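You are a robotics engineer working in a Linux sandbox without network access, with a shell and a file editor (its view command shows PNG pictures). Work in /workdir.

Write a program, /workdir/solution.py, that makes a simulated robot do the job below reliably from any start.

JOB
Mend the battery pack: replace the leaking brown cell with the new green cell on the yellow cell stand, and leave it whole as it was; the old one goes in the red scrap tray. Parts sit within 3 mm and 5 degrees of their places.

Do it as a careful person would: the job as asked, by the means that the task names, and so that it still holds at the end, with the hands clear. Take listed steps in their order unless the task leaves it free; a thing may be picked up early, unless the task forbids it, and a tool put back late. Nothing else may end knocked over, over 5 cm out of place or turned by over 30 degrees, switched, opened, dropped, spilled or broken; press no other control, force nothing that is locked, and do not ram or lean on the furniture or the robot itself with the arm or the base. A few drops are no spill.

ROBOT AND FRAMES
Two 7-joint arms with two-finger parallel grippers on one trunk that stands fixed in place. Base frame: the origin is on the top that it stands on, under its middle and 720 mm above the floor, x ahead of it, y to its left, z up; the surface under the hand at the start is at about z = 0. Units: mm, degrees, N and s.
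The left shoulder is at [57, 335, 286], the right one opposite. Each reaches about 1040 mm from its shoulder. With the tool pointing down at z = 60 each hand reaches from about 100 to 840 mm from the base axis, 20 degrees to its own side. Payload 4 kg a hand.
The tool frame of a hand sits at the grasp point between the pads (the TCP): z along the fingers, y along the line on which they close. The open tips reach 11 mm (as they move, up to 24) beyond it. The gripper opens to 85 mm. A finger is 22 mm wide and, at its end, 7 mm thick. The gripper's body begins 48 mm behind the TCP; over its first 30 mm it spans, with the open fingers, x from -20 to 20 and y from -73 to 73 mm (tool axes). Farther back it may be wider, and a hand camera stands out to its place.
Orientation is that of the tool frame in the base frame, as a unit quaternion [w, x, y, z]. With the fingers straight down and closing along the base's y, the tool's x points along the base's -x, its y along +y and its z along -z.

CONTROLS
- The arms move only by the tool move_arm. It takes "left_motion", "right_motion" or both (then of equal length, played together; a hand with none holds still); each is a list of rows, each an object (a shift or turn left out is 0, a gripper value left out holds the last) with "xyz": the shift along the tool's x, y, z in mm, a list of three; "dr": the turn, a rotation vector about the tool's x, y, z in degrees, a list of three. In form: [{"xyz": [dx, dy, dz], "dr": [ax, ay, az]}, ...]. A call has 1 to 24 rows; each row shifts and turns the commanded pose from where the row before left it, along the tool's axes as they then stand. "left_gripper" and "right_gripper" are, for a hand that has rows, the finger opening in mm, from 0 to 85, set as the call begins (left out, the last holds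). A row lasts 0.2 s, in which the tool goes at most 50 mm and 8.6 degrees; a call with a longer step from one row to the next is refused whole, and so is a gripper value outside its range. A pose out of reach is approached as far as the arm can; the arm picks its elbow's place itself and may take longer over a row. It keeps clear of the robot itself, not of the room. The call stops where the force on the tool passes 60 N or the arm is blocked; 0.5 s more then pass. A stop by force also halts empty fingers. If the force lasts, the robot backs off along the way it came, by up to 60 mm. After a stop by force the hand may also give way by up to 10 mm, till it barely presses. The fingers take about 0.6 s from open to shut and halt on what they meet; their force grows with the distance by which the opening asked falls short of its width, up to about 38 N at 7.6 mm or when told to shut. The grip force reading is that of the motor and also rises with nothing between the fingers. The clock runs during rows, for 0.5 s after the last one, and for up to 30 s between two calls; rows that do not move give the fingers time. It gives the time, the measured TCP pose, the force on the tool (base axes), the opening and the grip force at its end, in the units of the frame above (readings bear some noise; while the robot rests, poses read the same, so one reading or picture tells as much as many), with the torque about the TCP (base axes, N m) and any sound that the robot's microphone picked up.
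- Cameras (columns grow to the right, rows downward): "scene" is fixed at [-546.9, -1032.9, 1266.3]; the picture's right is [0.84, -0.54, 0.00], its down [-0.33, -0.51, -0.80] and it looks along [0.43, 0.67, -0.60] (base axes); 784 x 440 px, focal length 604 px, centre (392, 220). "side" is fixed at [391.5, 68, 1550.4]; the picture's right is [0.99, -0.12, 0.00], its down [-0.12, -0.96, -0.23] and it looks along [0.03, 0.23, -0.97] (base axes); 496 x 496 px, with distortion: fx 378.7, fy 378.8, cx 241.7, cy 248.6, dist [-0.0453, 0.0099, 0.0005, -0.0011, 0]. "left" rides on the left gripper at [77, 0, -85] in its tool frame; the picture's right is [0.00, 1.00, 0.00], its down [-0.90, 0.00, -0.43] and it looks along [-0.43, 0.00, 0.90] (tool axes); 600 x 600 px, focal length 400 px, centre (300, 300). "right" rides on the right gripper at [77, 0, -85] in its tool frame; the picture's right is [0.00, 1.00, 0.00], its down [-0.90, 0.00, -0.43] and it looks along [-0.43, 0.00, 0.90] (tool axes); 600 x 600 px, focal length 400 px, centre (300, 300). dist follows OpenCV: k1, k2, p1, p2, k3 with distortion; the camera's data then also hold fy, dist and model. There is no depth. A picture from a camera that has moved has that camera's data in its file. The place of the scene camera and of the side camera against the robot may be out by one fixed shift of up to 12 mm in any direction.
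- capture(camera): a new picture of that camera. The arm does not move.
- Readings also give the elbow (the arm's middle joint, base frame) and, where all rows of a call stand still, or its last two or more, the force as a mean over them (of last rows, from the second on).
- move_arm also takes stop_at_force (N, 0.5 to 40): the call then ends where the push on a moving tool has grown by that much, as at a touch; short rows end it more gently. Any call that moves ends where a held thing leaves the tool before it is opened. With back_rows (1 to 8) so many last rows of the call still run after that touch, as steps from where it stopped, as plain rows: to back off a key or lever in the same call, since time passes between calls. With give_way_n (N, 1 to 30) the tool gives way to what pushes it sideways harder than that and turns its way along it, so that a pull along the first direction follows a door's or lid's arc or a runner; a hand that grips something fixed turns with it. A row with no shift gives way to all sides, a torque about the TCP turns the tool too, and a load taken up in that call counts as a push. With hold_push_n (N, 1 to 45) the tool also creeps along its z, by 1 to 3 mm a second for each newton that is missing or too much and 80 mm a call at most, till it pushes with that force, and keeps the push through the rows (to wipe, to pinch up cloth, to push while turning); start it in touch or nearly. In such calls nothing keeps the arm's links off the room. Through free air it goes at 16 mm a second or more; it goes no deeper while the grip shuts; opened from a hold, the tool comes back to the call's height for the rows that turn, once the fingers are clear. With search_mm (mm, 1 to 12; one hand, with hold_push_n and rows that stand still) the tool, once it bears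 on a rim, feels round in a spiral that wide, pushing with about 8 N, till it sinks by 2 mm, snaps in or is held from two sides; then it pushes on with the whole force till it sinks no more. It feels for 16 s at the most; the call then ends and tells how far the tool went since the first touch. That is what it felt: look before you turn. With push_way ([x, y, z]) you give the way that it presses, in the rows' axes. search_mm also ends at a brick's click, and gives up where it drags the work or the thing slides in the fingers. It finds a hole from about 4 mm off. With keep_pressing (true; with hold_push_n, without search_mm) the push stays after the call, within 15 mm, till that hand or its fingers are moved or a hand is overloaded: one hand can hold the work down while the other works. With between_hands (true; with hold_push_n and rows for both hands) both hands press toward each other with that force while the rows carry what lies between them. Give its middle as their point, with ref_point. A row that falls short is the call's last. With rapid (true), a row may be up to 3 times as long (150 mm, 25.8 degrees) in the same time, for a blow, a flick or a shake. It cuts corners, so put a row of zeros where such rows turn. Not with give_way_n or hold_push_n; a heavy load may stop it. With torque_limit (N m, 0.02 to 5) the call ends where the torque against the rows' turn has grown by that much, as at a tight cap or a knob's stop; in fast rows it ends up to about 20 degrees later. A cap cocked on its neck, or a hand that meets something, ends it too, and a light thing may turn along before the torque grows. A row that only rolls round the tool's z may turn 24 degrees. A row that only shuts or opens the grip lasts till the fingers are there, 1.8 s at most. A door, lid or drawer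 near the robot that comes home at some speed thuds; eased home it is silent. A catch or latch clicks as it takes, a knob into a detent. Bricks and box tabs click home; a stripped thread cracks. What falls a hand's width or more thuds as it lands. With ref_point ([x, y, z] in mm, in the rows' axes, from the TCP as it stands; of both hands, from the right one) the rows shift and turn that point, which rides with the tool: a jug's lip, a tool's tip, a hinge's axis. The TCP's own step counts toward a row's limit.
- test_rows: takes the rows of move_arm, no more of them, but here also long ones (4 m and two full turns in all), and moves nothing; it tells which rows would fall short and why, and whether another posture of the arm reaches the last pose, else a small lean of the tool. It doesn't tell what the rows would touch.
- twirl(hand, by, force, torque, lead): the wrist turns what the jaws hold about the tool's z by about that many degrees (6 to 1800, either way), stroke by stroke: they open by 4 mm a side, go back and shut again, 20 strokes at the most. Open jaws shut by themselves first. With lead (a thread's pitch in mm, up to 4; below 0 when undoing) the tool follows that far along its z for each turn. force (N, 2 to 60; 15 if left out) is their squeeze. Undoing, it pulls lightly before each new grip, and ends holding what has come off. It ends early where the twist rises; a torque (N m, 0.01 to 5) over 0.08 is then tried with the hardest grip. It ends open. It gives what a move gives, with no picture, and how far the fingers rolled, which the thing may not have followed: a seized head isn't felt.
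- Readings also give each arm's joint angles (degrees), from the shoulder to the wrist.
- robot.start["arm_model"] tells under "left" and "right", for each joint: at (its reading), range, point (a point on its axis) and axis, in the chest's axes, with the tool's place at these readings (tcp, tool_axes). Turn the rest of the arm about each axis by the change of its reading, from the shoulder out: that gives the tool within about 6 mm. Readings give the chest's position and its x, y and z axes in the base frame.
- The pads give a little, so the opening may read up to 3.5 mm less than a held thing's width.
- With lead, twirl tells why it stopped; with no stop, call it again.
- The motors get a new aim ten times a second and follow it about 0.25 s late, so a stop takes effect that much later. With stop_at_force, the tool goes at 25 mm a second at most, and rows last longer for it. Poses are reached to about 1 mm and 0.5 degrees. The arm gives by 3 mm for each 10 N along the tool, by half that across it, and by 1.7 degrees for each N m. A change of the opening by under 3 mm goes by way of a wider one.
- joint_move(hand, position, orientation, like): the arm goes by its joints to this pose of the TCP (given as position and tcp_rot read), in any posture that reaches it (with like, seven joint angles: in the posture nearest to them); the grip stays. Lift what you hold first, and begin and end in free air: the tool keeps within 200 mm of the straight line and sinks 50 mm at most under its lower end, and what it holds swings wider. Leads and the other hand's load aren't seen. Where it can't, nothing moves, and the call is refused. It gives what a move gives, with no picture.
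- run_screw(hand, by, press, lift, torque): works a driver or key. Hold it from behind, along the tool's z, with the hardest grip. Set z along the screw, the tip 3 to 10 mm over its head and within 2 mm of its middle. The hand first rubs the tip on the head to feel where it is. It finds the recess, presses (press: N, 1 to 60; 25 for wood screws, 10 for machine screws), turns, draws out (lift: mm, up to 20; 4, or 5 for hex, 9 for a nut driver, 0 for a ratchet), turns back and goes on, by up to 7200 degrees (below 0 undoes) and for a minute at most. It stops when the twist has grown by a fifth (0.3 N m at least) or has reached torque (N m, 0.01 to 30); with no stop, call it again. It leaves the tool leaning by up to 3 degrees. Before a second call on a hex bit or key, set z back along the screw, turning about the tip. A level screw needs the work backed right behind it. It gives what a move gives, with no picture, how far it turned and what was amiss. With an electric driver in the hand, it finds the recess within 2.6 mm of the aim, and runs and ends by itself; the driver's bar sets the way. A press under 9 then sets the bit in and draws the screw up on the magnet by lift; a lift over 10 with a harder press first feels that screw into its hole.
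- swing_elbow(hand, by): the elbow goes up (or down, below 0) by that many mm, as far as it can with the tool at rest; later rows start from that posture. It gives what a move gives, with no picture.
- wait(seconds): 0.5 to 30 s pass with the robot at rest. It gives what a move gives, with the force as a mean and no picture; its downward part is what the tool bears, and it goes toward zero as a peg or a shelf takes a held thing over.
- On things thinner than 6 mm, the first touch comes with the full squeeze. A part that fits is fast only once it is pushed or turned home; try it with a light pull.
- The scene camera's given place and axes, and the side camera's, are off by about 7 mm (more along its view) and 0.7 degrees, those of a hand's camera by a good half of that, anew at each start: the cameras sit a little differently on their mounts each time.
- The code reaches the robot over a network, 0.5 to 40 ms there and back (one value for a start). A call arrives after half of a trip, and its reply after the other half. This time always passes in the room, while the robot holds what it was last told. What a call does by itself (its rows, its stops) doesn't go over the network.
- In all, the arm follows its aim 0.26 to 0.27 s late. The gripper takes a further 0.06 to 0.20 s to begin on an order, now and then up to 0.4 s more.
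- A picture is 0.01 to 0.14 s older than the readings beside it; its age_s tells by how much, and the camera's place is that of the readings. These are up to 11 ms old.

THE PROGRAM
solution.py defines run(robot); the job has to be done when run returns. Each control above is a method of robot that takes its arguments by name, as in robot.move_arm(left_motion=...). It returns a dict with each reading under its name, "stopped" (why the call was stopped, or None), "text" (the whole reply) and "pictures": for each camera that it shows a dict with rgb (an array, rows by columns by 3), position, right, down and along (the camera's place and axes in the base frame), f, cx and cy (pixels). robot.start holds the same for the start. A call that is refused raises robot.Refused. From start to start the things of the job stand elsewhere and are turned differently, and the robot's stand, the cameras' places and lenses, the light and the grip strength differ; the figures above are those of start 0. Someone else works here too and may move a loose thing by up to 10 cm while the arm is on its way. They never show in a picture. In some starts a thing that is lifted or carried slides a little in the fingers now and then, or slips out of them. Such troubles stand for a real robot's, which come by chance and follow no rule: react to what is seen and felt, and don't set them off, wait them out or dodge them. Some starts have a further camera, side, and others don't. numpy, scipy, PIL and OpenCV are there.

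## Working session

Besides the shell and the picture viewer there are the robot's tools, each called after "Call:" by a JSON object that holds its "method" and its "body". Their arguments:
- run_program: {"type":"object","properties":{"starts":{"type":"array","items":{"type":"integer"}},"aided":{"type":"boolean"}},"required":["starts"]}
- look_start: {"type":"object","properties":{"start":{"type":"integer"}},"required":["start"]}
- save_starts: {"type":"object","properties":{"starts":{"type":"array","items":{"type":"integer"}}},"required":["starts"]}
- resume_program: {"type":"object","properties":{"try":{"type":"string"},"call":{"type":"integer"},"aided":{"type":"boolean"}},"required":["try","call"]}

Start 0 reads:
time: 0.0
left_position: [413.5, 201.7, 288.4]
left_tcp_rot: [0.001, -0.001, 1.0, 0.0]
left_ft_force: [0.1, 0.4, 0.0]
left_ft_torque: [-0.04, -0.01, 0.0]
left_finger_gap: 85.1
left_finger_force: 0.0
left_joint angles: [-28.1, 22.4, -66.3, 96.7, 21.2, 74.9, 137.7]
left_elbow: [189.5, 411.0, 674.2]
right_position: [451.5, -87.0, 276.9]
right_tcp_rot: [0.0, 0.0, 1.0, 0.0]
right_ft_force: [0.1, -0.3, 0.6]
right_ft_torque: [-0.02, -0.02, -0.03]
right_finger_gap: 84.9
right_finger_force: 0.1
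right_joint angles: [14.2, 24.7, -26.6, 83.4, 11.2, 74.5, 138.4]
right_elbow: [231.4, -292.5, 670.5]
chest position: [-0.1, -0.0, 285.7]
chest axes: [[1.0, 0.0004, 0.0], [-0.0004, 1.0, 0.0], [0.0, 0.0, 1.0]]
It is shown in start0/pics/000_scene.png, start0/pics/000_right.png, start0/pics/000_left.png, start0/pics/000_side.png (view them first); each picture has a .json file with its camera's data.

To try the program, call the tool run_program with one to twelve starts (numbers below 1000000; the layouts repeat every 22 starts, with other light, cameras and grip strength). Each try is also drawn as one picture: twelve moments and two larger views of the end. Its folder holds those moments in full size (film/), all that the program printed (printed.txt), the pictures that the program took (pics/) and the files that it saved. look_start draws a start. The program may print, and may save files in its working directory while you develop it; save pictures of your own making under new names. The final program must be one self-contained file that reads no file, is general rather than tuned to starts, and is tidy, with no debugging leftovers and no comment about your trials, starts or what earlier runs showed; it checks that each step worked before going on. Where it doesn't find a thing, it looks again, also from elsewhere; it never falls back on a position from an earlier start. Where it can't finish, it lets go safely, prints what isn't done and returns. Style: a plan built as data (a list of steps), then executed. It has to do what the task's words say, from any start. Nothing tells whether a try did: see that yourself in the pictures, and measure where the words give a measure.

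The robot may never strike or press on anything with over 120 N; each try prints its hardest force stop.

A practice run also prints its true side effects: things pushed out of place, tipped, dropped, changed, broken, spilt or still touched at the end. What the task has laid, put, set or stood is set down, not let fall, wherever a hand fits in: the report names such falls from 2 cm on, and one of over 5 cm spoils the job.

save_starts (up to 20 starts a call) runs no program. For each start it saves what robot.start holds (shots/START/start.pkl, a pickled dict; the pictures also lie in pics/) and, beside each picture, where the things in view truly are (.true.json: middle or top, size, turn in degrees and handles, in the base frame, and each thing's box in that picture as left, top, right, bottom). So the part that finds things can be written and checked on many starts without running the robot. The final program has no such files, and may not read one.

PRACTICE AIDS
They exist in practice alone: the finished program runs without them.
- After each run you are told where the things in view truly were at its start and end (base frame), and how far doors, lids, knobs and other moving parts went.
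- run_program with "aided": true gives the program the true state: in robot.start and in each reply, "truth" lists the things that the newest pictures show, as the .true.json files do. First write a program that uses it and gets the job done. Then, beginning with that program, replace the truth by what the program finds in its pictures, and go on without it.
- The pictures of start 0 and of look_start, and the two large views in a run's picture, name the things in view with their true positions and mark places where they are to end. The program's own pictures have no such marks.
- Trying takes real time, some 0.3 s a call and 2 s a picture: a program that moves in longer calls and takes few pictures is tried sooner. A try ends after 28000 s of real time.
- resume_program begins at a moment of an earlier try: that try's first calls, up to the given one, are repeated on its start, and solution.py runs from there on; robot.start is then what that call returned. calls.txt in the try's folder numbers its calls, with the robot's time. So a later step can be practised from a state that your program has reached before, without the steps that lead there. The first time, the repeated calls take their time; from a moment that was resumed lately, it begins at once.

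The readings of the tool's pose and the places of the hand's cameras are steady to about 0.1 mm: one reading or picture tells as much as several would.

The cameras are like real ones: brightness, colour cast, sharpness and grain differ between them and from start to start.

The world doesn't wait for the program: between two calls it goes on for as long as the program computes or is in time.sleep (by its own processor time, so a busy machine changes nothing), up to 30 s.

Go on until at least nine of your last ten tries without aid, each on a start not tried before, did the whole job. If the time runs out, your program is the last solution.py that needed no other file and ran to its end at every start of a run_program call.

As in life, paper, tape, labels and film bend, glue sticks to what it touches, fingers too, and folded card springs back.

```bash
cd /workdir; ls -laR . | head -60; cat start0/pics/*.json
```

```text
.:
total 16
drwxr-xr-x  4 agent agent 4096 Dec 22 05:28 .
drwxr-xr-x 22 root  root  4096 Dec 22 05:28 ..
drwxr-xr-x  2 agent agent 4096 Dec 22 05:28 pics
drwxr-xr-x  3 agent agent 4096 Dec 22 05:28 start0

./pics:
total 8
drwxr-xr-x 2 agent agent 4096 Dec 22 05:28 .
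drwxr-xr-x 4 agent agent 4096 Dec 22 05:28 ..

./start0:
total 12
drwxr-xr-x 3 agent agent 4096 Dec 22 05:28 .
drwxr-xr-x 4 agent agent 4096 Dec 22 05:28 ..
drwxr-xr-x 2 agent agent 4096 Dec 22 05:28 pics

./start0/pics:
total 1896
drwxr-xr-x 2 agent agent   4096 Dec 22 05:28 .
drwxr-xr-x 3 agent agent   4096 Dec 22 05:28 ..
-rw-r--r-- 1 agent agent    192 Jan  1  1970 000_left.json
-rw-r--r-- 1 agent agent 467796 Jan  1  1970 000_left.png
-rw-r--r-- 1 agent agent    192 Jan  1  1970 000_right.json
-rw-r--r-- 1 agent agent 417382 Jan  1  1970 000_right.png
-rw-r--r-- 1 agent agent    196 Jan  1  1970 000_scene.json
-rw-r--r-- 1 agent agent 597501 Jan  1  1970 000_scene.png
-rw-r--r-- 1 agent agent    272 Jan  1  1970 000_side.json
-rw-r--r-- 1 agent agent 428511 Jan  1  1970 000_side.png
{"position": [335.1, 202.2, 373.9], "right": [-0.0013, 1.0, -0.0004], "down": [0.9025, 0.0014, 0.4308], "along": [0.4308, 0.0001, -0.9025], "f": 399.8, "cx": 300.0, "cy": 300.0, "age_s": 0.02}{"position": [373.1, -87.2, 362.3], "right": [-0.0009, 1.0, 0.0002], "down": [0.9029, 0.0008, 0.4299], "along": [0.4299, 0.0006, -0.9029], "f": 399.8, "cx": 300.0, "cy": 300.0, "age_s": 0.036}{"position": [-546.9, -1032.9, 1266.3], "right": [0.841, -0.541, 0.0], "down": [-0.3262, -0.5071, -0.7978], "along": [0.4316, 0.6709, -0.603], "f": 604.4, "cx": 392.0, "cy": 220.0, "age_s": 0.063}{"position": [391.5, 68.0, 1550.4], "right": [0.9928, -0.1201, 0.0], "down": [-0.1168, -0.965, -0.2348], "along": [0.0282, 0.2331, -0.972], "f": 378.7, "cx": 241.7, "cy": 248.6, "fy": 378.8, "dist": [-0.0453, 0.0099, 0.0005, -0.0011, 0], "model": "radial", "age_s": 0.052}
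```

View /workdir/start0/pics/000_scene.png

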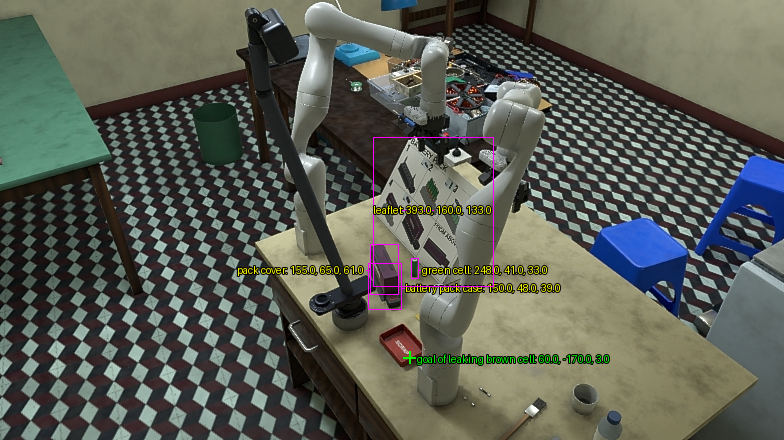

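View /workdir/start0/pics/000_right.png

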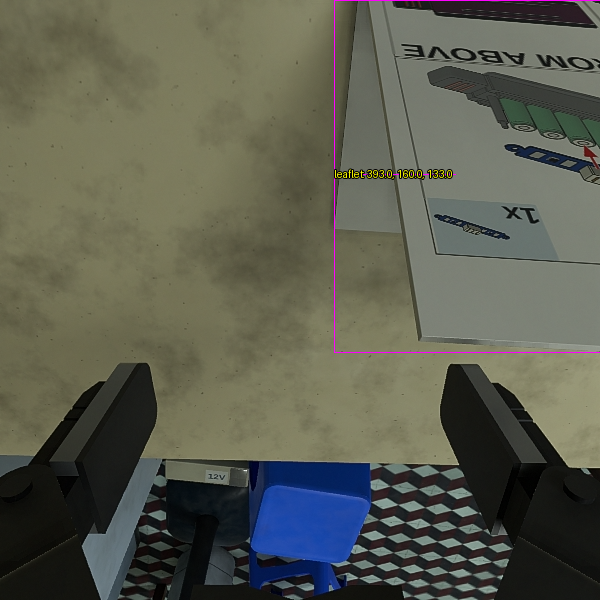

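View /workdir/start0/pics/000_left.png

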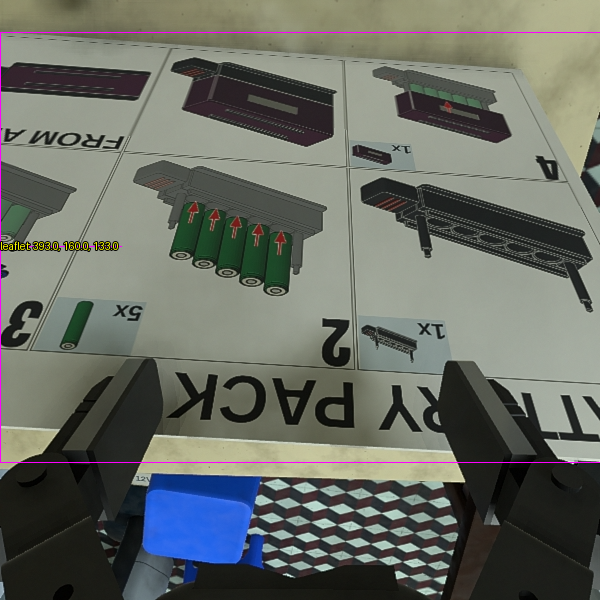

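View /workdir/start0/pics/000_side.png

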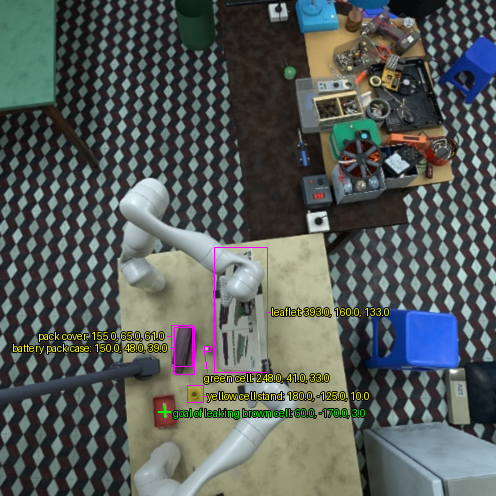

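Call:
{"method": "save_starts", "body": {"starts": [0,1,2,3,4,5,6,7,8,9,10,11]}}

```text
shots/0: start.pkl, pics/000_scene.true.json, pics/000_right.true.json, pics/000_left.true.json, pics/000_side.true.json
shots/1: start.pkl, pics/000_scene.true.json, pics/000_right.true.json, pics/000_left.true.json, pics/000_side.true.json
shots/2: start.pkl, pics/000_scene.true.json, pics/000_right.true.json, pics/000_left.true.json, pics/000_side.true.json
shots/3: start.pkl, pics/000_scene.true.json, pics/000_right.true.json, pics/000_left.true.json, pics/000_side.true.json
shots/4: start.pkl, pics/000_scene.true.json, pics/000_right.true.json, pics/000_left.true.json, pics/000_side.true.json
shots/5: start.pkl, pics/000_scene.true.json, pics/000_right.true.json, pics/000_left.true.json, pics/000_side.true.json
shots/6: start.pkl, pics/000_scene.true.json, pics/000_right.true.json, pics/000_left.true.json, pics/000_side.true.json
shots/7: start.pkl, pics/000_scene.true.json, pics/000_right.true.json, pics/000_left.true.json, pics/000_side.true.json
shots/8: start.pkl, pics/000_scene.true.json, pics/000_right.true.json, pics/000_left.true.json, pics/000_side.true.json
shots/9: start.pkl, pics/000_scene.true.json, pics/000_right.true.json, pics/000_left.true.json, pics/000_side.true.json
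shots/10: start.pkl, pics/000_scene.true.json, pics/000_right.true.json, pics/000_left.true.json, pics/000_side.true.json
shots/11: start.pkl, pics/000_scene.true.json, pics/000_right.true.json, pics/000_left.true.json, pics/000_side.true.json
```

```bash
cd /workdir; ls shots/0 shots/0/pics; cat shots/0/pics/000_side.true.json; echo; cat shots/0/pics/000_scene.true.json; python3 -c "
import pickle
d=pickle.load(open('shots/0/start.pkl','rb'))
for k,v in d.items():
    if k=='pictures':
        for c,p in v.items(): print(c,{a:(b if a!='rgb' else b.shape) for a,b in p.items()})
    else: print(k,v)
"; nproc; free -g; python3 --version; pip list 2>/dev/null
```

```text
shots/0:
pics
start.pkl

shots/0/pics:
000_left.json
000_left.png
000_left.true.json
000_right.json
000_right.png
000_right.true.json
000_scene.json
000_scene.png
000_scene.true.json
000_side.json
000_side.png
000_side.true.json
{"time_s": 0.0, "things": [{"name": "battery pack case", "centre": [150.0, 48.0, 39.0], "size": [181.0, 58.0, 78.0], "yaw": -106.0, "tilt": 0, "foot_top_z": [0.0, 78.0], "box": [174, 327, 194, 374]}, {"name": "green cell", "centre": [248.0, 41.0, 33.0], "size": [18.0, 18.0, 65.0], "yaw": -26.0, "tilt": 0, "foot_top_z": [0.0, 65.0], "box": [204, 346, 210, 351]}, {"name": "pack cover", "centre": [155.0, 65.0, 61.0], "size": [146.0, 42.0, 62.0], "yaw": -106.0, "tilt": 0, "foot_top_z": [30.0, 92.0], "box": [171, 325, 192, 366]}, {"name": "red scrap tray", "top": [60.0, -170.0, 3.0], "size": [100.0, 70.0], "yaw": -90.0}, {"name": "leaflet", "centre": [393.0, 160.0, 133.0], "size": [420.0, 193.0, 265.0], "yaw": -93.0, "tilt": 0, "foot_top_z": [0.0, 265.0], "box": [214, 247, 267, 372]}, {"name": "yellow cell stand", "centre": [180.0, -125.0, 10.0], "size": [56.0, 56.0, 20.0], "yaw": -90.0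, "tilt": 0, "foot_top_z": [0.0, 20.0], "box": [187, 385, 203, 402]}]}
{"time_s": 0.0, "things": [{"name": "battery pack case", "centre": [150.0, 48.0, 39.0], "size": [181.0, 58.0, 78.0], "yaw": -106.0, "tilt": 0, "foot_top_z": [0.0, 78.0], "box": [368, 263, 401, 309]}, {"name": "green cell", "centre": [248.0, 41.0, 33.0], "size": [18.0, 18.0, 65.0], "yaw": -26.0, "tilt": 0, "foot_top_z": [0.0, 65.0], "box": [411, 258, 418, 278]}, {"name": "pack cover", "centre": [155.0, 65.0, 61.0], "size": [146.0, 42.0, 62.0], "yaw": -106.0, "tilt": 0, "foot_top_z": [30.0, 92.0], "box": [370, 244, 398, 294]}, {"name": "red scrap tray", "top": [60.0, -170.0, 3.0], "size": [100.0, 70.0], "yaw": -90.0}, {"name": "leaflet", "centre": [393.0, 160.0, 133.0], "size": [420.0, 193.0, 265.0], "yaw": -93.0, "tilt": 0, "foot_top_z": [0.0, 265.0], "box": [373, 137, 493, 286]}, {"name": "yellow cell stand", "centre": [180.0, -125.0, 10.0], "size": [56.0, 56.0, 20.0], "yaw": -90.0, "tilt": 0, "foot_top_z": [0.0, 20.0]}]}stopped None
text time: 0.0
left_position: [413.5, 201.7, 288.4]
left_tcp_rot: [0.001, -0.001, 1.0, 0.0]
left_ft_force: [0.1, 0.4, 0.0]
left_ft_torque: [-0.04, -0.01, 0.0]
left_finger_gap: 85.1
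left_finger_force: 0.0
left_joint angles: [-28.1, 22.4, -66.3, 96.7, 21.2, 74.9, 137.7]
left_elbow: [189.5, 411.0, 674.2]
right_position: [451.5, -87.0, 276.9]
right_tcp_rot: [0.0, 0.0, 1.0, 0.0]
right_ft_force: [0.1, -0.3, 0.6]
right_ft_torque: [-0.02, -0.02, -0.03]
right_finger_gap: 84.9
right_finger_force: 0.1
right_joint angles: [14.2, 24.7, -26.6, 83.4, 11.2, 74.5, 138.4]
right_elbow: [231.4, -292.5, 670.5]
chest position: [-0.1, -0.0, 285.7]
chest axes: [[1.0, 0.0004, 0.0], [-0.0004, 1.0, 0.0], [0.0, 0.0, 1.0]]
time 0.0
left_position [413.5, 201.7, 288.4]
left_tcp_rot [0.001, -0.001, 1.0, 0.0]
left_ft_force [0.1, 0.4, 0.0]
left_ft_torque [-0.04, -0.01, 0.0]
left_finger_gap 85.1
left_finger_force 0.0
left_joint angles [-28.1, 22.4, -66.3, 96.7, 21.2, 74.9, 137.7]
left_elbow [189.5, 411.0, 674.2]
right_position [451.5, -87.0, 276.9]
right_tcp_rot [0.0, 0.0, 1.0, 0.0]
right_ft_force [0.1, -0.3, 0.6]
right_ft_torque [-0.02, -0.02, -0.03]
right_finger_gap 84.9
right_finger_force 0.1
right_joint angles [14.2, 24.7, -26.6, 83.4, 11.2, 74.5, 138.4]
right_elbow [231.4, -292.5, 670.5]
chest position [-0.1, -0.0, 285.7]
chest axes [[1.0, 0.0004, 0.0], [-0.0004, 1.0, 0.0], [0.0, 0.0, 1.0]]
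scene {'position': array([ -546.9, -1032.9,  1266.3]), 'right': array([ 0.841, -0.541,  0.   ]), 'down': array([-0.3262, -0.5071, -0.7978]), 'along': array([ 0.4316,  0.6709, -0.603 ]), 'f': 604.4, 'cx': 392.0, 'cy': 220.0, 'age_s': 0.063, 'rgb': (440, 784, 3)}
right {'position': array([373.1, -87.2, 362.3]), 'right': array([-9.e-04,  1.e+00,  2.e-04]), 'down': array([9.029e-01, 8.000e-04, 4.299e-01]), 'along': array([ 4.299e-01,  6.000e-04, -9.029e-01]), 'f': 399.8, 'cx': 300.0, 'cy': 300.0, 'age_s': 0.036, 'rgb': (600, 600, 3)}
left {'position': array([335.1, 202.2, 373.9]), 'right': array([-1.3e-03,  1.0e+00, -4.0e-04]), 'down': array([0.9025, 0.0014, 0.4308]), 'along': array([ 4.308e-01,  1.000e-04, -9.025e-01]), 'f': 399.8, 'cx': 300.0, 'cy': 300.0, 'age_s': 0.02, 'rgb': (600, 600, 3)}
side {'position': array([ 391.5,   68. , 1550.4]), 'right': array([ 0.9928, -0.1201,  0.    ]), 'down': array([-0.1168, -0.965 , -0.2348]), 'along': array([ 0.0282,  0.2331, -0.972 ]), 'f': 378.7, 'cx': 241.7, 'cy': 248.6, 'fy': 378.8, 'dist': array([-0.0453,  0.0099,  0.0005, -0.0011,  0.    ]), 'model': 'radial', 'age_s': 0.052, 'rgb': (496, 496, 3)}
arm_model {'left': {'at': [-28.07, 22.38, -66.29, 96.66, 21.17, 74.91, 137.69], 'range': [[-175.0, 175.0], [-126.0, 126.0], [-175.0, 175.0], [2.0, 145.0], [-175.0, 175.0], [-117.0, 117.0], [-175.0, 175.0]], 'point': [[60.0, 330.0, -128.3], [57.5, 334.7, 0.0], [125.1, 378.1, 194.6], [192.3, 410.9, 391.3], [337.7, 270.8, 339.5], [413.3, 201.8, 312.0], [413.3, 201.6, 144.6]], 'axis': [[0.0, 0.0, -1.0], [-0.4705, 0.8824, 0.0], [0.3359, 0.1791, 0.9247], [0.5579, 0.7531, -0.3486], [0.7148, -0.6495, -0.2593], [0.6726, 0.74, 0.0002], [0.001, -0.0006, -1.0]], 'slides': [False, False, False, False, False, False, False], 'tcp': [413.5, 201.5, 2.5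], 'tool_axes': [[-1.0, -0.0007, -0.001], [-0.0007, 1.0, -0.0006], [0.001, -0.0006, -1.0]]}, 'right': {'at': [14.16, 24.68, -26.62, 83.44, 11.2, 74.51, 138.35], 'range': [[-175.0, 175.0], [-126.0, 126.0], [-175.0, 175.0], [2.0, 145.0], [-175.0, 175.0], [-117.0, 117.0], [-175.0, 175.0]], 'point': [[60.0, -330.0, -128.3], [61.3, -335.2, 0.0], [148.1, -319.9, 191.2], [229.3, -293.5, 383.5], [375.5, -155.1, 329.1], [451.6, -87.1, 300.8], [451.5, -87.0, 133.3]], 'axis': [[0.0, 0.0, 1.0], [-0.2446, 0.9696, 0.0], [-0.4049, -0.1021, -0.9086], [-0.6134, 0.7673, 0.1871], [-0.7199, -0.6406, 0.2671], [-0.6648, 0.747, 0.0], [0.0, 0.0, 1.0]], 'slides': [False, False, False, False, False, False, False], 'tcp': [451.5, -87.0, -8.7], 'tool_axes': [[-1.0, -0.0003, 0.0], [-0.0003, 1.0, 0.0], [0.0, 0.0, -1.0]]}}
2
               total        used        free      shared  buff/cache   available
Mem:               3           0           3           0           0           3
Swap:              0           0           0
Python 3.13.15
```

Call:
{"method": "save_starts", "body": {"starts": [12,13,14,15,16,17,18,19,20,21]}}

```text
shots/12: start.pkl, pics/000_scene.true.json, pics/000_right.true.json, pics/000_left.true.json, pics/000_side.true.json
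shots/13: start.pkl, pics/000_scene.true.json, pics/000_right.true.json, pics/000_left.true.json, pics/000_side.true.json
shots/14: start.pkl, pics/000_scene.true.json, pics/000_right.true.json, pics/000_left.true.json, pics/000_side.true.json
shots/15: start.pkl, pics/000_scene.true.json, pics/000_right.true.json, pics/000_left.true.json, pics/000_side.true.json
shots/16: start.pkl, pics/000_scene.true.json, pics/000_right.true.json, pics/000_left.true.json, pics/000_side.true.json
shots/17: start.pkl, pics/000_scene.true.json, pics/000_right.true.json, pics/000_left.true.json, pics/000_side.true.json
shots/18: start.pkl, pics/000_scene.true.json, pics/000_right.true.json, pics/000_left.true.json, pics/000_side.true.json
shots/19: start.pkl, pics/000_scene.true.json, pics/000_right.true.json, pics/000_left.true.json, pics/000_side.true.json
shots/20: start.pkl, pics/000_scene.true.json, pics/000_right.true.json, pics/000_left.true.json, pics/000_side.true.json
shots/21: start.pkl, pics/000_scene.true.json, pics/000_right.true.json, pics/000_left.true.json, pics/000_side.true.json
```

```bash
cd /workdir; python3 -c "
import json,glob,pickle
for s in range(22):
    T={}
    for f in glob.glob(f'shots/{s}/pics/*.true.json'):
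        for t in json.load(open(f))['things']:
            T[(t['name'],tuple(t.get('centre',t.get('top'))))]=t
    d=pickle.load(open(f'shots/{s}/start.pkl','rb'))
    print(s,d['left_position'],d['right_position'],d['chest position'],list(d['pictures']))
    for k in sorted(T): print('    ',k,T[k]['size'],T[k]['yaw'])
"
```

```text
0 [413.5, 201.7, 288.4] [451.5, -87.0, 276.9] [-0.1, -0.0, 285.7] ['scene', 'right', 'left', 'side']
     ('battery pack case', (150.0, 48.0, 39.0)) [181.0, 58.0, 78.0] -106.0
     ('green cell', (248.0, 41.0, 33.0)) [18.0, 18.0, 65.0] -26.0
     ('leaflet', (393.0, 160.0, 133.0)) [420.0, 193.0, 265.0] -93.0
     ('pack cover', (155.0, 65.0, 61.0)) [146.0, 42.0, 62.0] -106.0
     ('red scrap tray', (60.0, -170.0, 3.0)) [100.0, 70.0] -90.0
     ('yellow cell stand', (180.0, -125.0, 10.0)) [56.0, 56.0, 20.0] -90.0
1 [442.6, 124.3, 340.4] [492.2, -230.6, 292.6] [-0.1, -0.0, 285.8] ['scene', 'right', 'left', 'side']
     ('battery pack case', (126.0, 15.0, 39.0)) [181.0, 58.0, 78.0] -111.0
     ('green cell', (242.0, -5.0, 33.0)) [18.0, 18.0, 65.0] 158.0
     ('leaflet', (396.0, 69.0, 133.0)) [420.0, 193.0, 265.0] -88.0
     ('pack cover', (132.0, 31.0, 61.0)) [146.0, 42.0, 62.0] -111.0
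     ('red scrap tray', (60.0, -170.0, 3.0)) [100.0, 70.0] -90.0
     ('yellow cell stand', (180.0, -125.0, 10.0)) [56.0, 56.0, 20.0] -90.0
2 [548.1, 378.0, 279.3] [372.7, -50.8, 320.4] [0.1, -0.1, 285.7] ['scene', 'right', 'left', 'side']
     ('battery pack case', (171.0, 113.0, 39.0)) [181.0, 58.0, 78.0] -45.0
     ('green cell', (285.0, -137.0, 9.0)) [18.0, 18.0, 65.0] -153.0
     ('leaflet', (401.0, 191.0, 133.0)) [420.0, 193.0, 265.0] -95.0
     ('pack cover', (159.0, 125.0, 61.0)) [146.0, 42.0, 62.0] -45.0
     ('red scrap tray', (60.0, -170.0, 3.0)) [100.0, 70.0] -90.0
     ('soldering station', (788.0, 635.0, 12.0)) [110.0, 130.0, 62.0] -180.0Traceback (most recent call last):
  File "<string>", line 10, in <module>
    for k in sorted(T): print('    ',k,T[k]['size'],T[k]['yaw'])
                                       ~~~~^^^^^^^^
KeyError: 'size'
```

```bash
cd /workdir; python3 -c "
import json,glob,pickle
for s in range(22):
    T={}
    for f in glob.glob(f'shots/{s}/pics/*.true.json'):
        for t in json.load(open(f))['things']:
            T[(t['name'],tuple(t.get('centre',t.get('top',[]))))]=t
    d=pickle.load(open(f'shots/{s}/start.pkl','rb'))
    print(s,d['left_position'],d['right_position'],d['chest position'],list(d['pictures']))
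    for k in sorted(T): print('    ',k,T[k].get('size'),T[k].get('yaw'),T[k].get('tilt'))
"
```

```text
0 [413.5, 201.7, 288.4] [451.5, -87.0, 276.9] [-0.1, -0.0, 285.7] ['scene', 'right', 'left', 'side']
     ('battery pack case', (150.0, 48.0, 39.0)) [181.0, 58.0, 78.0] -106.0 0
     ('green cell', (248.0, 41.0, 33.0)) [18.0, 18.0, 65.0] -26.0 0
     ('leaflet', (393.0, 160.0, 133.0)) [420.0, 193.0, 265.0] -93.0 0
     ('pack cover', (155.0, 65.0, 61.0)) [146.0, 42.0, 62.0] -106.0 0
     ('red scrap tray', (60.0, -170.0, 3.0)) [100.0, 70.0] -90.0 None
     ('yellow cell stand', (180.0, -125.0, 10.0)) [56.0, 56.0, 20.0] -90.0 0
1 [442.6, 124.3, 340.4] [492.2, -230.6, 292.6] [-0.1, -0.0, 285.8] ['scene', 'right', 'left', 'side']
     ('battery pack case', (126.0, 15.0, 39.0)) [181.0, 58.0, 78.0] -111.0 0
     ('green cell', (242.0, -5.0, 33.0)) [18.0, 18.0, 65.0] 158.0 0
     ('leaflet', (396.0, 69.0, 133.0)) [420.0, 193.0, 265.0] -88.0 0
     ('pack cover', (132.0, 31.0, 61.0)) [146.0, 42.0, 62.0] -111.0 0
     ('red scrap tray', (60.0, -170.0, 3.0)) [100.0, 70.0] -90.0 None
     ('yellow cell stand', (180.0, -125.0, 10.0)) [56.0, 56.0, 20.0] -90.0 0
2 [548.1, 378.0, 279.3] [372.7, -50.8, 320.4] [0.1, -0.1, 285.7] ['scene', 'right', 'left', 'side']
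     ('battery pack case', (171.0, 113.0, 39.0)) [181.0, 58.0, 78.0] -45.0 0
     ('green cell', (285.0, -137.0, 9.0)) [18.0, 18.0, 65.0] -153.0 90
     ('leaflet', (401.0, 191.0, 133.0)) [420.0, 193.0, 265.0] -95.0 0
     ('pack cover', (159.0, 125.0, 61.0)) [146.0, 42.0, 62.0] -45.0 0
     ('red scrap tray', (60.0, -170.0, 3.0)) [100.0, 70.0] -90.0 None
     ('soldering station', (788.0, 635.0, 12.0)) [110.0, 130.0, 62.0] -180.0 0
     ('soldering station cord', (818.0, 516.0, 38.0)) None None None
     ('soldering station plug', (774.0, 500.0, 20.0)) [35.0, 35.0, 55.0] 90.0 0
     ('soldering station switch', (764.0, 669.0, 47.0)) None None None
     ('yellow cell stand', (233.0, -94.0, 10.0)) [56.0, 56.0, 20.0] -61.0 0
3 [477.1, 560.3, 311.4] [371.4, 58.9, 312.7] [0.0, -0.1, 285.7] ['scene', 'right', 'left', 'side']
     ('battery pack case', (175.0, 170.0, 39.0)) [181.0, 58.0, 78.0] -88.0 0
     ('green cell', (209.0, -7.0, 33.0)) [18.0, 18.0, 65.0] -6.0 0
     ('leaflet', (400.0, 99.0, 133.0)) [420.0, 193.0, 265.0] -90.0 0
     ('pack cover', (174.0, 187.0, 61.0)) [146.0, 42.0, 62.0] -88.0 0
     ('red scrap tray', (60.0, -170.0, 3.0)) [100.0, 70.0] -90.0 None
     ('soldering heat dial', (808.0, 667.0, 48.0)) None None None
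     ('soldering station', (788.0, 635.0, 12.0)) [110.0, 130.0, 62.0] -180.0 0
     ('soldering station cord', (818.0, 516.0, 38.0)) None None None
     ('soldering station plug', (774.0, 500.0, 20.0)) [35.0, 35.0, 55.0] 90.0 0
     ('soldering station switch', (764.0, 669.0, 47.0)) None None None
     ('yellow cell stand', (180.0, -125.0, 10.0)) [56.0, 56.0, 20.0] -90.0 0
4 [487.5, 573.1, 250.3] [372.0, 56.8, 333.0] [-0.2, -0.1, 285.9] ['scene', 'right', 'left', 'side']
     ('battery pack case', (116.0, 212.0, 39.0)) [181.0, 58.0, 78.0] -15.0 0
     ('green cell', (124.0, -107.0, 33.0)) [18.0, 18.0, 65.0] -178.0 0
     ('leaflet', (383.0, 181.0, 133.0)) [420.0, 193.0, 265.0] -84.0 0
     ('pack cover', (99.0, 217.0, 61.0)) [146.0, 42.0, 62.0] -15.0 0
     ('red scrap tray', (129.0, 7.0, 3.0)) [100.0, 70.0] 95.0 None
     ('red scrap tray', (129.0, 7.0, 12.0)) [110.0, 80.0, 24.0] 95.0 0
     ('soldering heat dial', (808.0, 667.0, 48.0)) None None None
     ('soldering station', (788.0, 635.0, 12.0)) [110.0, 130.0, 62.0] 180.0 0
     ('soldering station cord', (818.0, 515.0, 38.0)) None None None
     ('soldering station plug', (774.0, 500.0, 20.0)) [35.0, 35.0, 55.0] 90.0 0
     ('soldering station switch', (764.0, 669.0, 47.0)) None None None
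     ('yellow cell stand', (180.0, -125.0, 10.0)) [56.0, 56.0, 20.0] -90.0 0
5 [433.3, 154.3, 319.9] [496.2, -221.5, 280.5] [-0.0, -0.1, 285.8] ['scene', 'right', 'left', 'side']
     ('battery pack case', (121.0, 44.0, 39.0)) [181.0, 58.0, 78.0] -88.0 0
     ('green cell', (153.0, -203.0, 33.0)) [18.0, 18.0, 65.0] -57.0 0
     ('leaflet', (393.0, 188.0, 133.0)) [420.0, 193.0, 265.0] -78.0 0
     ('pack cover', (121.0, 61.0, 61.0)) [146.0, 42.0, 62.0] -88.0 0
     ('red scrap tray', (60.0, -170.0, 3.0)) [100.0, 70.0] -90.0 None
     ('yellow cell stand', (180.0, -125.0, 10.0)) [56.0, 56.0, 20.0] -90.0 0
6 [429.4, 456.8, 321.4] [376.2, 1.8, 342.9] [-0.3, -0.1, 285.9] ['scene', 'right', 'left', 'side']
     ('battery pack case', (111.0, 196.0, 39.0)) [181.0, 58.0, 78.0] -20.0 0
     ('green cell', (120.0, -105.0, 33.0)) [18.0, 18.0, 65.0] -9.0 0
     ('leaflet', (408.0, 66.0, 133.0)) [420.0, 193.0, 265.0] -91.0 0
     ('pack cover', (95.0, 202.0, 61.0)) [146.0, 42.0, 62.0] -20.0 0
     ('red scrap tray', (168.0, 29.0, 3.0)) [100.0, 70.0] 172.0 None
     ('red scrap tray', (168.0, 29.0, 12.0)) [110.0, 80.0, 24.0] 172.0 0
     ('yellow cell stand', (180.0, -125.0, 10.0)) [56.0, 56.0, 20.0] -90.0 0
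7 [531.8, 473.3, 278.3] [451.7, -85.6, 314.5] [-0.0, -0.1, 285.7] ['scene', 'right', 'left', 'side']
     ('battery pack case', (188.0, 126.0, 39.0)) [181.0, 58.0, 78.0] -97.0 0
     ('film-wrapped thermostat', (904.0, 619.0, 76.0)) [70.0, 48.0, 35.0] 94.0 3
     ('green cell', (202.0, -196.0, 33.0)) [18.0, 18.0, 65.0] -131.0 0
     ('leaflet', (363.0, 210.0, 133.0)) [420.0, 193.0, 265.0] -86.0 0
     ('pack cover', (190.0, 143.0, 61.0)) [146.0, 42.0, 62.0] -97.0 0
     ('red scrap tray', (60.0, -170.0, 3.0)) [100.0, 70.0] -90.0 None
     ('soldering station', (788.0, 635.0, 12.0)) [110.0, 130.0, 62.0] 180.0 0
     ('soldering station cord', (818.0, 515.0, 38.0)) None None None
     ('soldering station plug', (774.0, 500.0, 20.0)) [35.0, 35.0, 55.0] 90.0 0
     ('yellow cell stand', (180.0, -125.0, 10.0)) [56.0, 56.0, 20.0] -90.0 0
8 [417.2, 444.5, 280.0] [376.2, -4.1, 329.4] [0.1, -0.1, 285.9] ['scene', 'right', 'left', 'side']
     ('battery pack case', (144.0, 59.0, 39.0)) [181.0, 58.0, 78.0] -45.0 0
     ('green cell', (101.0, 212.0, 33.0)) [18.0, 18.0, 65.0] -91.0 0
     ('leaflet', (406.0, 78.0, 133.0)) [420.0, 193.0, 265.0] -108.0 0
     ('pack cover', (132.0, 72.0, 61.0)) [146.0, 42.0, 62.0] -45.0 0
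     ('red scrap tray', (60.0, -170.0, 3.0)) [100.0, 70.0] -90.0 None
     ('soldering station plug', (774.0, 500.0, 20.0)) [35.0, 35.0, 55.0] 90.0 0
     ('yellow cell stand', (180.0, -125.0, 10.0)) [56.0, 56.0, 20.0] -90.0 0
9 [419.9, 465.8, 263.4] [369.8, 71.1, 250.3] [-0.0, -0.2, 285.7] ['scene', 'right', 'left', 'side']
     ('battery pack case', (166.0, 158.0, 39.0)) [181.0, 58.0, 78.0] -40.0 0
     ('green cell', (217.0, -28.0, 33.0)) [18.0, 18.0, 65.0] -65.0 0
     ('leaflet', (383.0, 78.0, 133.0)) [420.0, 193.0, 265.0] -87.0 0
     ('pack cover', (152.0, 170.0, 61.0)) [146.0, 42.0, 62.0] -40.0 0
     ('red scrap tray', (60.0, -170.0, 3.0)) [100.0, 70.0] -90.0 None
     ('soldering station plug', (774.0, 500.0, 20.0)) [35.0, 35.0, 55.0] 90.0 0
     ('yellow cell stand', (180.0, -125.0, 10.0)) [56.0, 56.0, 20.0] -90.0 0
10 [496.6, 520.0, 287.0] [375.8, 19.9, 259.8] [-0.0, 0.0, 285.9] ['scene', 'right', 'left', 'side']
     ('battery pack case', (115.0, 178.0, 39.0)) [181.0, 58.0, 78.0] -128.0 0
     ('green cell', (193.0, 14.0, 33.0)) [18.0, 18.0, 65.0] 151.0 0
     ('leaflet', (359.0, 84.0, 133.0)) [420.0, 193.0, 265.0] -94.0 0
     ('pack cover', (126.0, 192.0, 61.0)) [146.0, 42.0, 62.0] -128.0 0
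     ('red scrap tray', (60.0, -170.0, 3.0)) [100.0, 70.0] -90.0 None
     ('red scrap tray', (60.0, -170.0, 12.0)) [110.0, 80.0, 24.0] -90.0 0
     ('soldering heat dial', (808.0, 667.0, 48.0)) None None None
     ('soldering station', (788.0, 635.0, 12.0)) [110.0, 130.0, 62.0] 180.0 0
     ('soldering station cord', (818.0, 515.0, 38.0)) None None None
     ('soldering station plug', (774.0, 500.0, 20.0)) [35.0, 35.0, 55.0] 90.0 0
     ('soldering station switch', (764.0, 669.0, 47.0)) None None None
     ('yellow cell stand', (180.0, -125.0, 10.0)) [56.0, 56.0, 20.0] -90.0 0
11 [462.0, 286.5, 319.0] [533.6, -105.5, 257.1] [-0.0, 0.0, 285.8] ['scene', 'right', 'left', 'side']
     ('battery pack case', (198.0, 41.0, 39.0)) [181.0, 58.0, 78.0] -99.0 0
     ('green cell', (100.0, 148.0, 33.0)) [18.0, 18.0, 65.0] 27.0 0
     ('leaflet', (391.0, 116.0, 133.0)) [420.0, 193.0, 265.0] -80.0 0
     ('pack cover', (201.0, 58.0, 61.0)) [146.0, 42.0, 62.0] -99.0 0
     ('red scrap tray', (60.0, -170.0, 3.0)) [100.0, 70.0] -90.0 None
     ('yellow cell stand', (180.0, -125.0, 10.0)) [56.0, 56.0, 20.0] -90.0 0
12 [501.2, 479.0, 293.8] [373.7, -41.4, 287.1] [0.0, 0.1, 285.8] ['scene', 'right', 'left', 'side']
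     ('battery pack case', (150.0, 110.0, 39.0)) [181.0, 58.0, 78.0] -73.0 0
     ('green cell', (103.0, -68.0, 9.0)) [18.0, 18.0, 65.0] -108.0 90
     ('leaflet', (326.0, 136.0, 133.0)) [420.0, 193.0, 265.0] -91.0 0
     ('pack cover', (145.0, 127.0, 61.0)) [146.0, 42.0, 62.0] -73.0 0
     ('red scrap tray', (60.0, -170.0, 3.0)) [100.0, 70.0] -90.0 None
     ('red scrap tray', (60.0, -170.0, 12.0)) [110.0, 80.0, 24.0] -90.0 0
     ('soldering heat dial', (808.0, 667.0, 48.0)) None None None
     ('soldering station', (788.0, 635.0, 12.0)) [110.0, 130.0, 62.0] -180.0 0
     ('soldering station cord', (818.0, 516.0, 38.0)) None None None
     ('soldering station plug', (774.0, 500.0, 20.0)) [35.0, 35.0, 55.0] 90.0 0
     ('yellow cell stand', (157.0, -112.0, 10.0)) [56.0, 56.0, 20.0] -111.0 0
13 [435.2, 148.5, 341.9] [494.7, -225.4, 287.1] [-0.0, 0.1, 285.8] ['scene', 'right', 'left', 'side']
     ('battery pack case', (150.0, 27.0, 39.0)) [181.0, 58.0, 78.0] -126.0 0
     ('green cell', (322.0, -89.0, 33.0)) [18.0, 18.0, 65.0] 21.0 0
     ('leaflet', (389.0, 172.0, 133.0)) [420.0, 193.0, 265.0] -103.0 0
     ('pack cover', (161.0, 41.0, 61.0)) [146.0, 42.0, 62.0] -126.0 0
     ('red scrap tray', (60.0, -170.0, 3.0)) [100.0, 70.0] -90.0 None
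     ('yellow cell stand', (180.0, -125.0, 10.0)) [56.0, 56.0, 20.0] -90.0 0
14 [449.0, 306.8, 274.9] [457.9, -43.2, 247.1] [0.0, 0.0, 285.8] ['scene', 'right', 'left', 'side']
     ('battery pack case', (111.0, 94.0, 39.0)) [181.0, 58.0, 78.0] -78.0 0
     ('green cell', (177.0, -189.0, 33.0)) [18.0, 18.0, 65.0] 112.0 0
     ('leaflet', (311.0, 147.0, 133.0)) [420.0, 193.0, 265.0] -97.0 0
     ('pack cover', (108.0, 111.0, 61.0)) [146.0, 42.0, 62.0] -78.0 0
     ('red scrap tray', (60.0, -170.0, 3.0)) [100.0, 70.0] -90.0 None
     ('yellow cell stand', (180.0, -125.0, 10.0)) [56.0, 56.0, 20.0] -90.0 0
15 [428.5, 538.7, 274.4] [375.7, 21.3, 280.0] [0.1, -0.0, 285.8] ['scene', 'right', 'left', 'side']
     ('battery pack case', (168.0, 194.0, 39.0)) [181.0, 58.0, 78.0] -35.0 0
     ('green cell', (182.0, 85.0, 33.0)) [18.0, 18.0, 65.0] 146.0 0
     ('leaflet', (392.0, 91.0, 133.0)) [420.0, 193.0, 265.0] -87.0 0
     ('pack cover', (154.0, 204.0, 61.0)) [146.0, 42.0, 62.0] -35.0 0
     ('red scrap tray', (60.0, -170.0, 3.0)) [100.0, 70.0] -90.0 None
     ('soldering station plug', (774.0, 500.0, 20.0)) [35.0, 35.0, 55.0] 90.0 0
     ('soldering station switch', (764.0, 669.0, 47.0)) None None None
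     ('yellow cell stand', (180.0, -125.0, 10.0)) [56.0, 56.0, 20.0] -90.0 0
16 [414.8, 470.0, 334.5] [369.6, 71.3, 263.9] [-0.1, -0.1, 285.8] ['scene', 'right', 'left', 'side']
     ('battery pack case', (100.0, 159.0, 39.0)) [181.0, 58.0, 78.0] -175.0 0
     ('green cell', (234.0, 111.0, 33.0)) [18.0, 18.0, 65.0] -27.0 0
     ('leaflet', (402.0, 186.0, 133.0)) [420.0, 193.0, 265.0] -87.0 0
     ('pack cover', (118.0, 160.0, 61.0)) [146.0, 42.0, 62.0] -175.0 0
     ('red scrap tray', (60.0, -170.0, 3.0)) [100.0, 70.0] -90.0 None
     ('yellow cell stand', (180.0, -125.0, 10.0)) [56.0, 56.0, 20.0] -90.0 0
17 [448.2, 604.3, 270.5] [374.2, 38.6, 322.5] [-0.0, -0.1, 285.9] ['scene', 'right', 'left', 'side']
     ('battery pack case', (127.0, 157.0, 39.0)) [181.0, 58.0, 78.0] -109.0 0
     ('green cell', (160.0, 3.0, 33.0)) [18.0, 18.0, 65.0] -153.0 0
     ('leaflet', (351.0, 135.0, 133.0)) [420.0, 193.0, 265.0] -85.0 0
     ('pack cover', (132.0, 174.0, 61.0)) [146.0, 42.0, 62.0] -109.0 0
     ('red scrap tray', (60.0, -170.0, 3.0)) [100.0, 70.0] -90.0 None
     ('soldering heat dial', (808.0, 667.0, 48.0)) None None None
     ('soldering station', (788.0, 635.0, 12.0)) [110.0, 130.0, 62.0] 180.0 0
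     ('soldering station cord', (818.0, 515.0, 38.0)) None None None
     ('soldering station plug', (774.0, 500.0, 20.0)) [35.0, 35.0, 55.0] 90.0 0
     ('soldering station switch', (764.0, 669.0, 47.0)) None None None
     ('yellow cell stand', (180.0, -125.0, 10.0)) [56.0, 56.0, 20.0] -90.0 0
18 [531.5, 113.7, 250.5] [470.4, -366.4, 278.3] [0.1, 0.2, 285.7] ['scene', 'right', 'left', 'side']
     ('alcohol bottle cap', (280.0, -660.0, 117.0)) [27.0, 27.0, 3.0] 90.0 0
     ('battery pack case', (136.0, 32.0, 39.0)) [181.0, 58.0, 78.0] -54.0 0
     ('blackened fuse', (150.0, -400.0, 3.0)) [32.0, 6.0, 6.0] 100.0 0
     ('cleaning alcohol bottle', (280.0, -660.0, 58.0)) [50.0, 50.0, 115.0] 90.0 0
     ('dusting brush', (148.0, -515.0, 4.0)) [207.0, 24.0, 8.0] 10.0 0
     ('green cell', (171.0, -214.0, 33.0)) [18.0, 18.0, 65.0] -25.0 0
     ('leaflet', (400.0, 130.0, 133.0)) [420.0, 193.0, 265.0] -103.0 0
     ('pack cover', (126.0, 46.0, 61.0)) [146.0, 42.0, 62.0] -54.0 0
     ('parts washing cup', (320.0, -560.0, 25.0)) [60.0, 58.0, 50.0] 90.0 0
     ('red scrap tray', (60.0, -170.0, 3.0)) [100.0, 70.0] -90.0 None
19 [466.1, 279.0, 253.8] [445.4, -114.2, 331.1] [0.0, 0.1, 285.9] ['scene', 'right', 'left', 'side']
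     ('battery pack case', (201.0, 35.0, 39.0)) [181.0, 58.0, 78.0] -94.0 0
     ('green cell', (219.0, 166.0, 33.0)) [18.0, 18.0, 65.0] -70.0 0
     ('leaflet', (402.0, 101.0, 133.0)) [420.0, 193.0, 265.0] -81.0 0
     ('pack cover', (202.0, 52.0, 61.0)) [146.0, 42.0, 62.0] -94.0 0
     ('red scrap tray', (60.0, -170.0, 3.0)) [100.0, 70.0] -90.0 None
     ('soldering station plug', (774.0, 500.0, 20.0)) [35.0, 35.0, 55.0] 90.0 0
     ('yellow cell stand', (180.0, -125.0, 10.0)) [56.0, 56.0, 20.0] -90.0 0
20 [450.2, 602.9, 253.4] [375.2, 25.4, 303.7] [-0.1, 0.0, 285.6] ['scene', 'right', 'left', 'side']
     ('battery pack case', (143.0, 125.0, 39.0)) [181.0, 58.0, 78.0] -83.0 0
     ('green cell', (217.0, -34.0, 33.0)) [18.0, 18.0, 65.0] 70.0 0
     ('leaflet', (399.0, 87.0, 133.0)) [420.0, 193.0, 265.0] -84.0 0
     ('pack cover', (141.0, 143.0, 61.0)) [146.0, 42.0, 62.0] -83.0 0
     ('red scrap tray', (60.0, -170.0, 3.0)) [100.0, 70.0] -90.0 None
     ('soldering heat dial', (808.0, 667.0, 48.0)) None None None
     ('soldering station', (788.0, 635.0, 12.0)) [110.0, 130.0, 62.0] -180.0 0
     ('soldering station cord', (818.0, 516.0, 38.0)) None None None
     ('soldering station plug', (774.0, 500.0, 20.0)) [35.0, 35.0, 55.0] 90.0 0
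     ('soldering station switch', (764.0, 669.0, 47.0)) None None None
     ('yellow cell stand', (180.0, -125.0, 10.0)) [56.0, 56.0, 20.0] -90.0 0
21 [429.1, 617.9, 266.7] [373.9, 40.9, 286.2] [-0.1, -0.1, 285.8] ['scene', 'right', 'left', 'side']
     ('battery pack case', (197.0, 172.0, 39.0)) [181.0, 58.0, 78.0] -94.0 0
     ('green cell', (99.0, 68.0, 33.0)) [18.0, 18.0, 65.0] 54.0 0
     ('leaflet', (353.0, 186.0, 133.0)) [420.0, 193.0, 265.0] -88.0 0
     ('pack cover', (198.0, 189.0, 61.0)) [146.0, 42.0, 62.0] -94.0 0
     ('red scrap tray', (60.0, -170.0, 3.0)) [100.0, 70.0] -90.0 None
     ('soldering heat dial', (808.0, 667.0, 48.0)) None None None
     ('soldering station', (788.0, 635.0, 12.0)) [110.0, 130.0, 62.0] 180.0 0
     ('soldering station plug', (774.0, 500.0, 20.0)) [35.0, 35.0, 55.0] 90.0 0
     ('soldering station switch', (764.0, 669.0, 47.0)) None None None
     ('yellow cell stand', (180.0, -125.0, 10.0)) [56.0, 56.0, 20.0] -90.0 0
```

```bash
cd /workdir; mkdir -p dev; cat > dev/montage.py <<'E'
import pickle,numpy as np,cv2,sys
from PIL import Image
ims=[]
for s in range(22):
    d=pickle.load(open(f'shots/{s}/start.pkl','rb'))
    p=d['pictures']['side']
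    im=p['rgb']
    X=np.array([180,0,0.])-p['position']
    u=p['cx']+p['f']*X@p['right']/(X@p['along']);v=p['cy']+p['f']*X@p['down']/(X@p['along'])
    u=int(u);v=int(v)
    im=np.pad(im,((100,100),(100,100),(0,0)))
    c=im[v+100-85:v+100+85,u+100-60:u+100+60]
    c=cv2.resize(c,None,fx=2.6,fy=2.6,interpolation=cv2.INTER_CUBIC)
    cv2.putText(c,str(s),(5,25),0,0.9,(255,255,0),2)
    ims.append(c)
ims+= [np.zeros_like(ims[0])]*2
for k in range(2):
    Image.fromarray(np.vstack([np.hstack(ims[k*12+i*6:k*12+i*6+6]) for i in range(2)])).save(f'dev/m{k}.png')
E
python3 dev/montage.py
```

```text
(no output)
```

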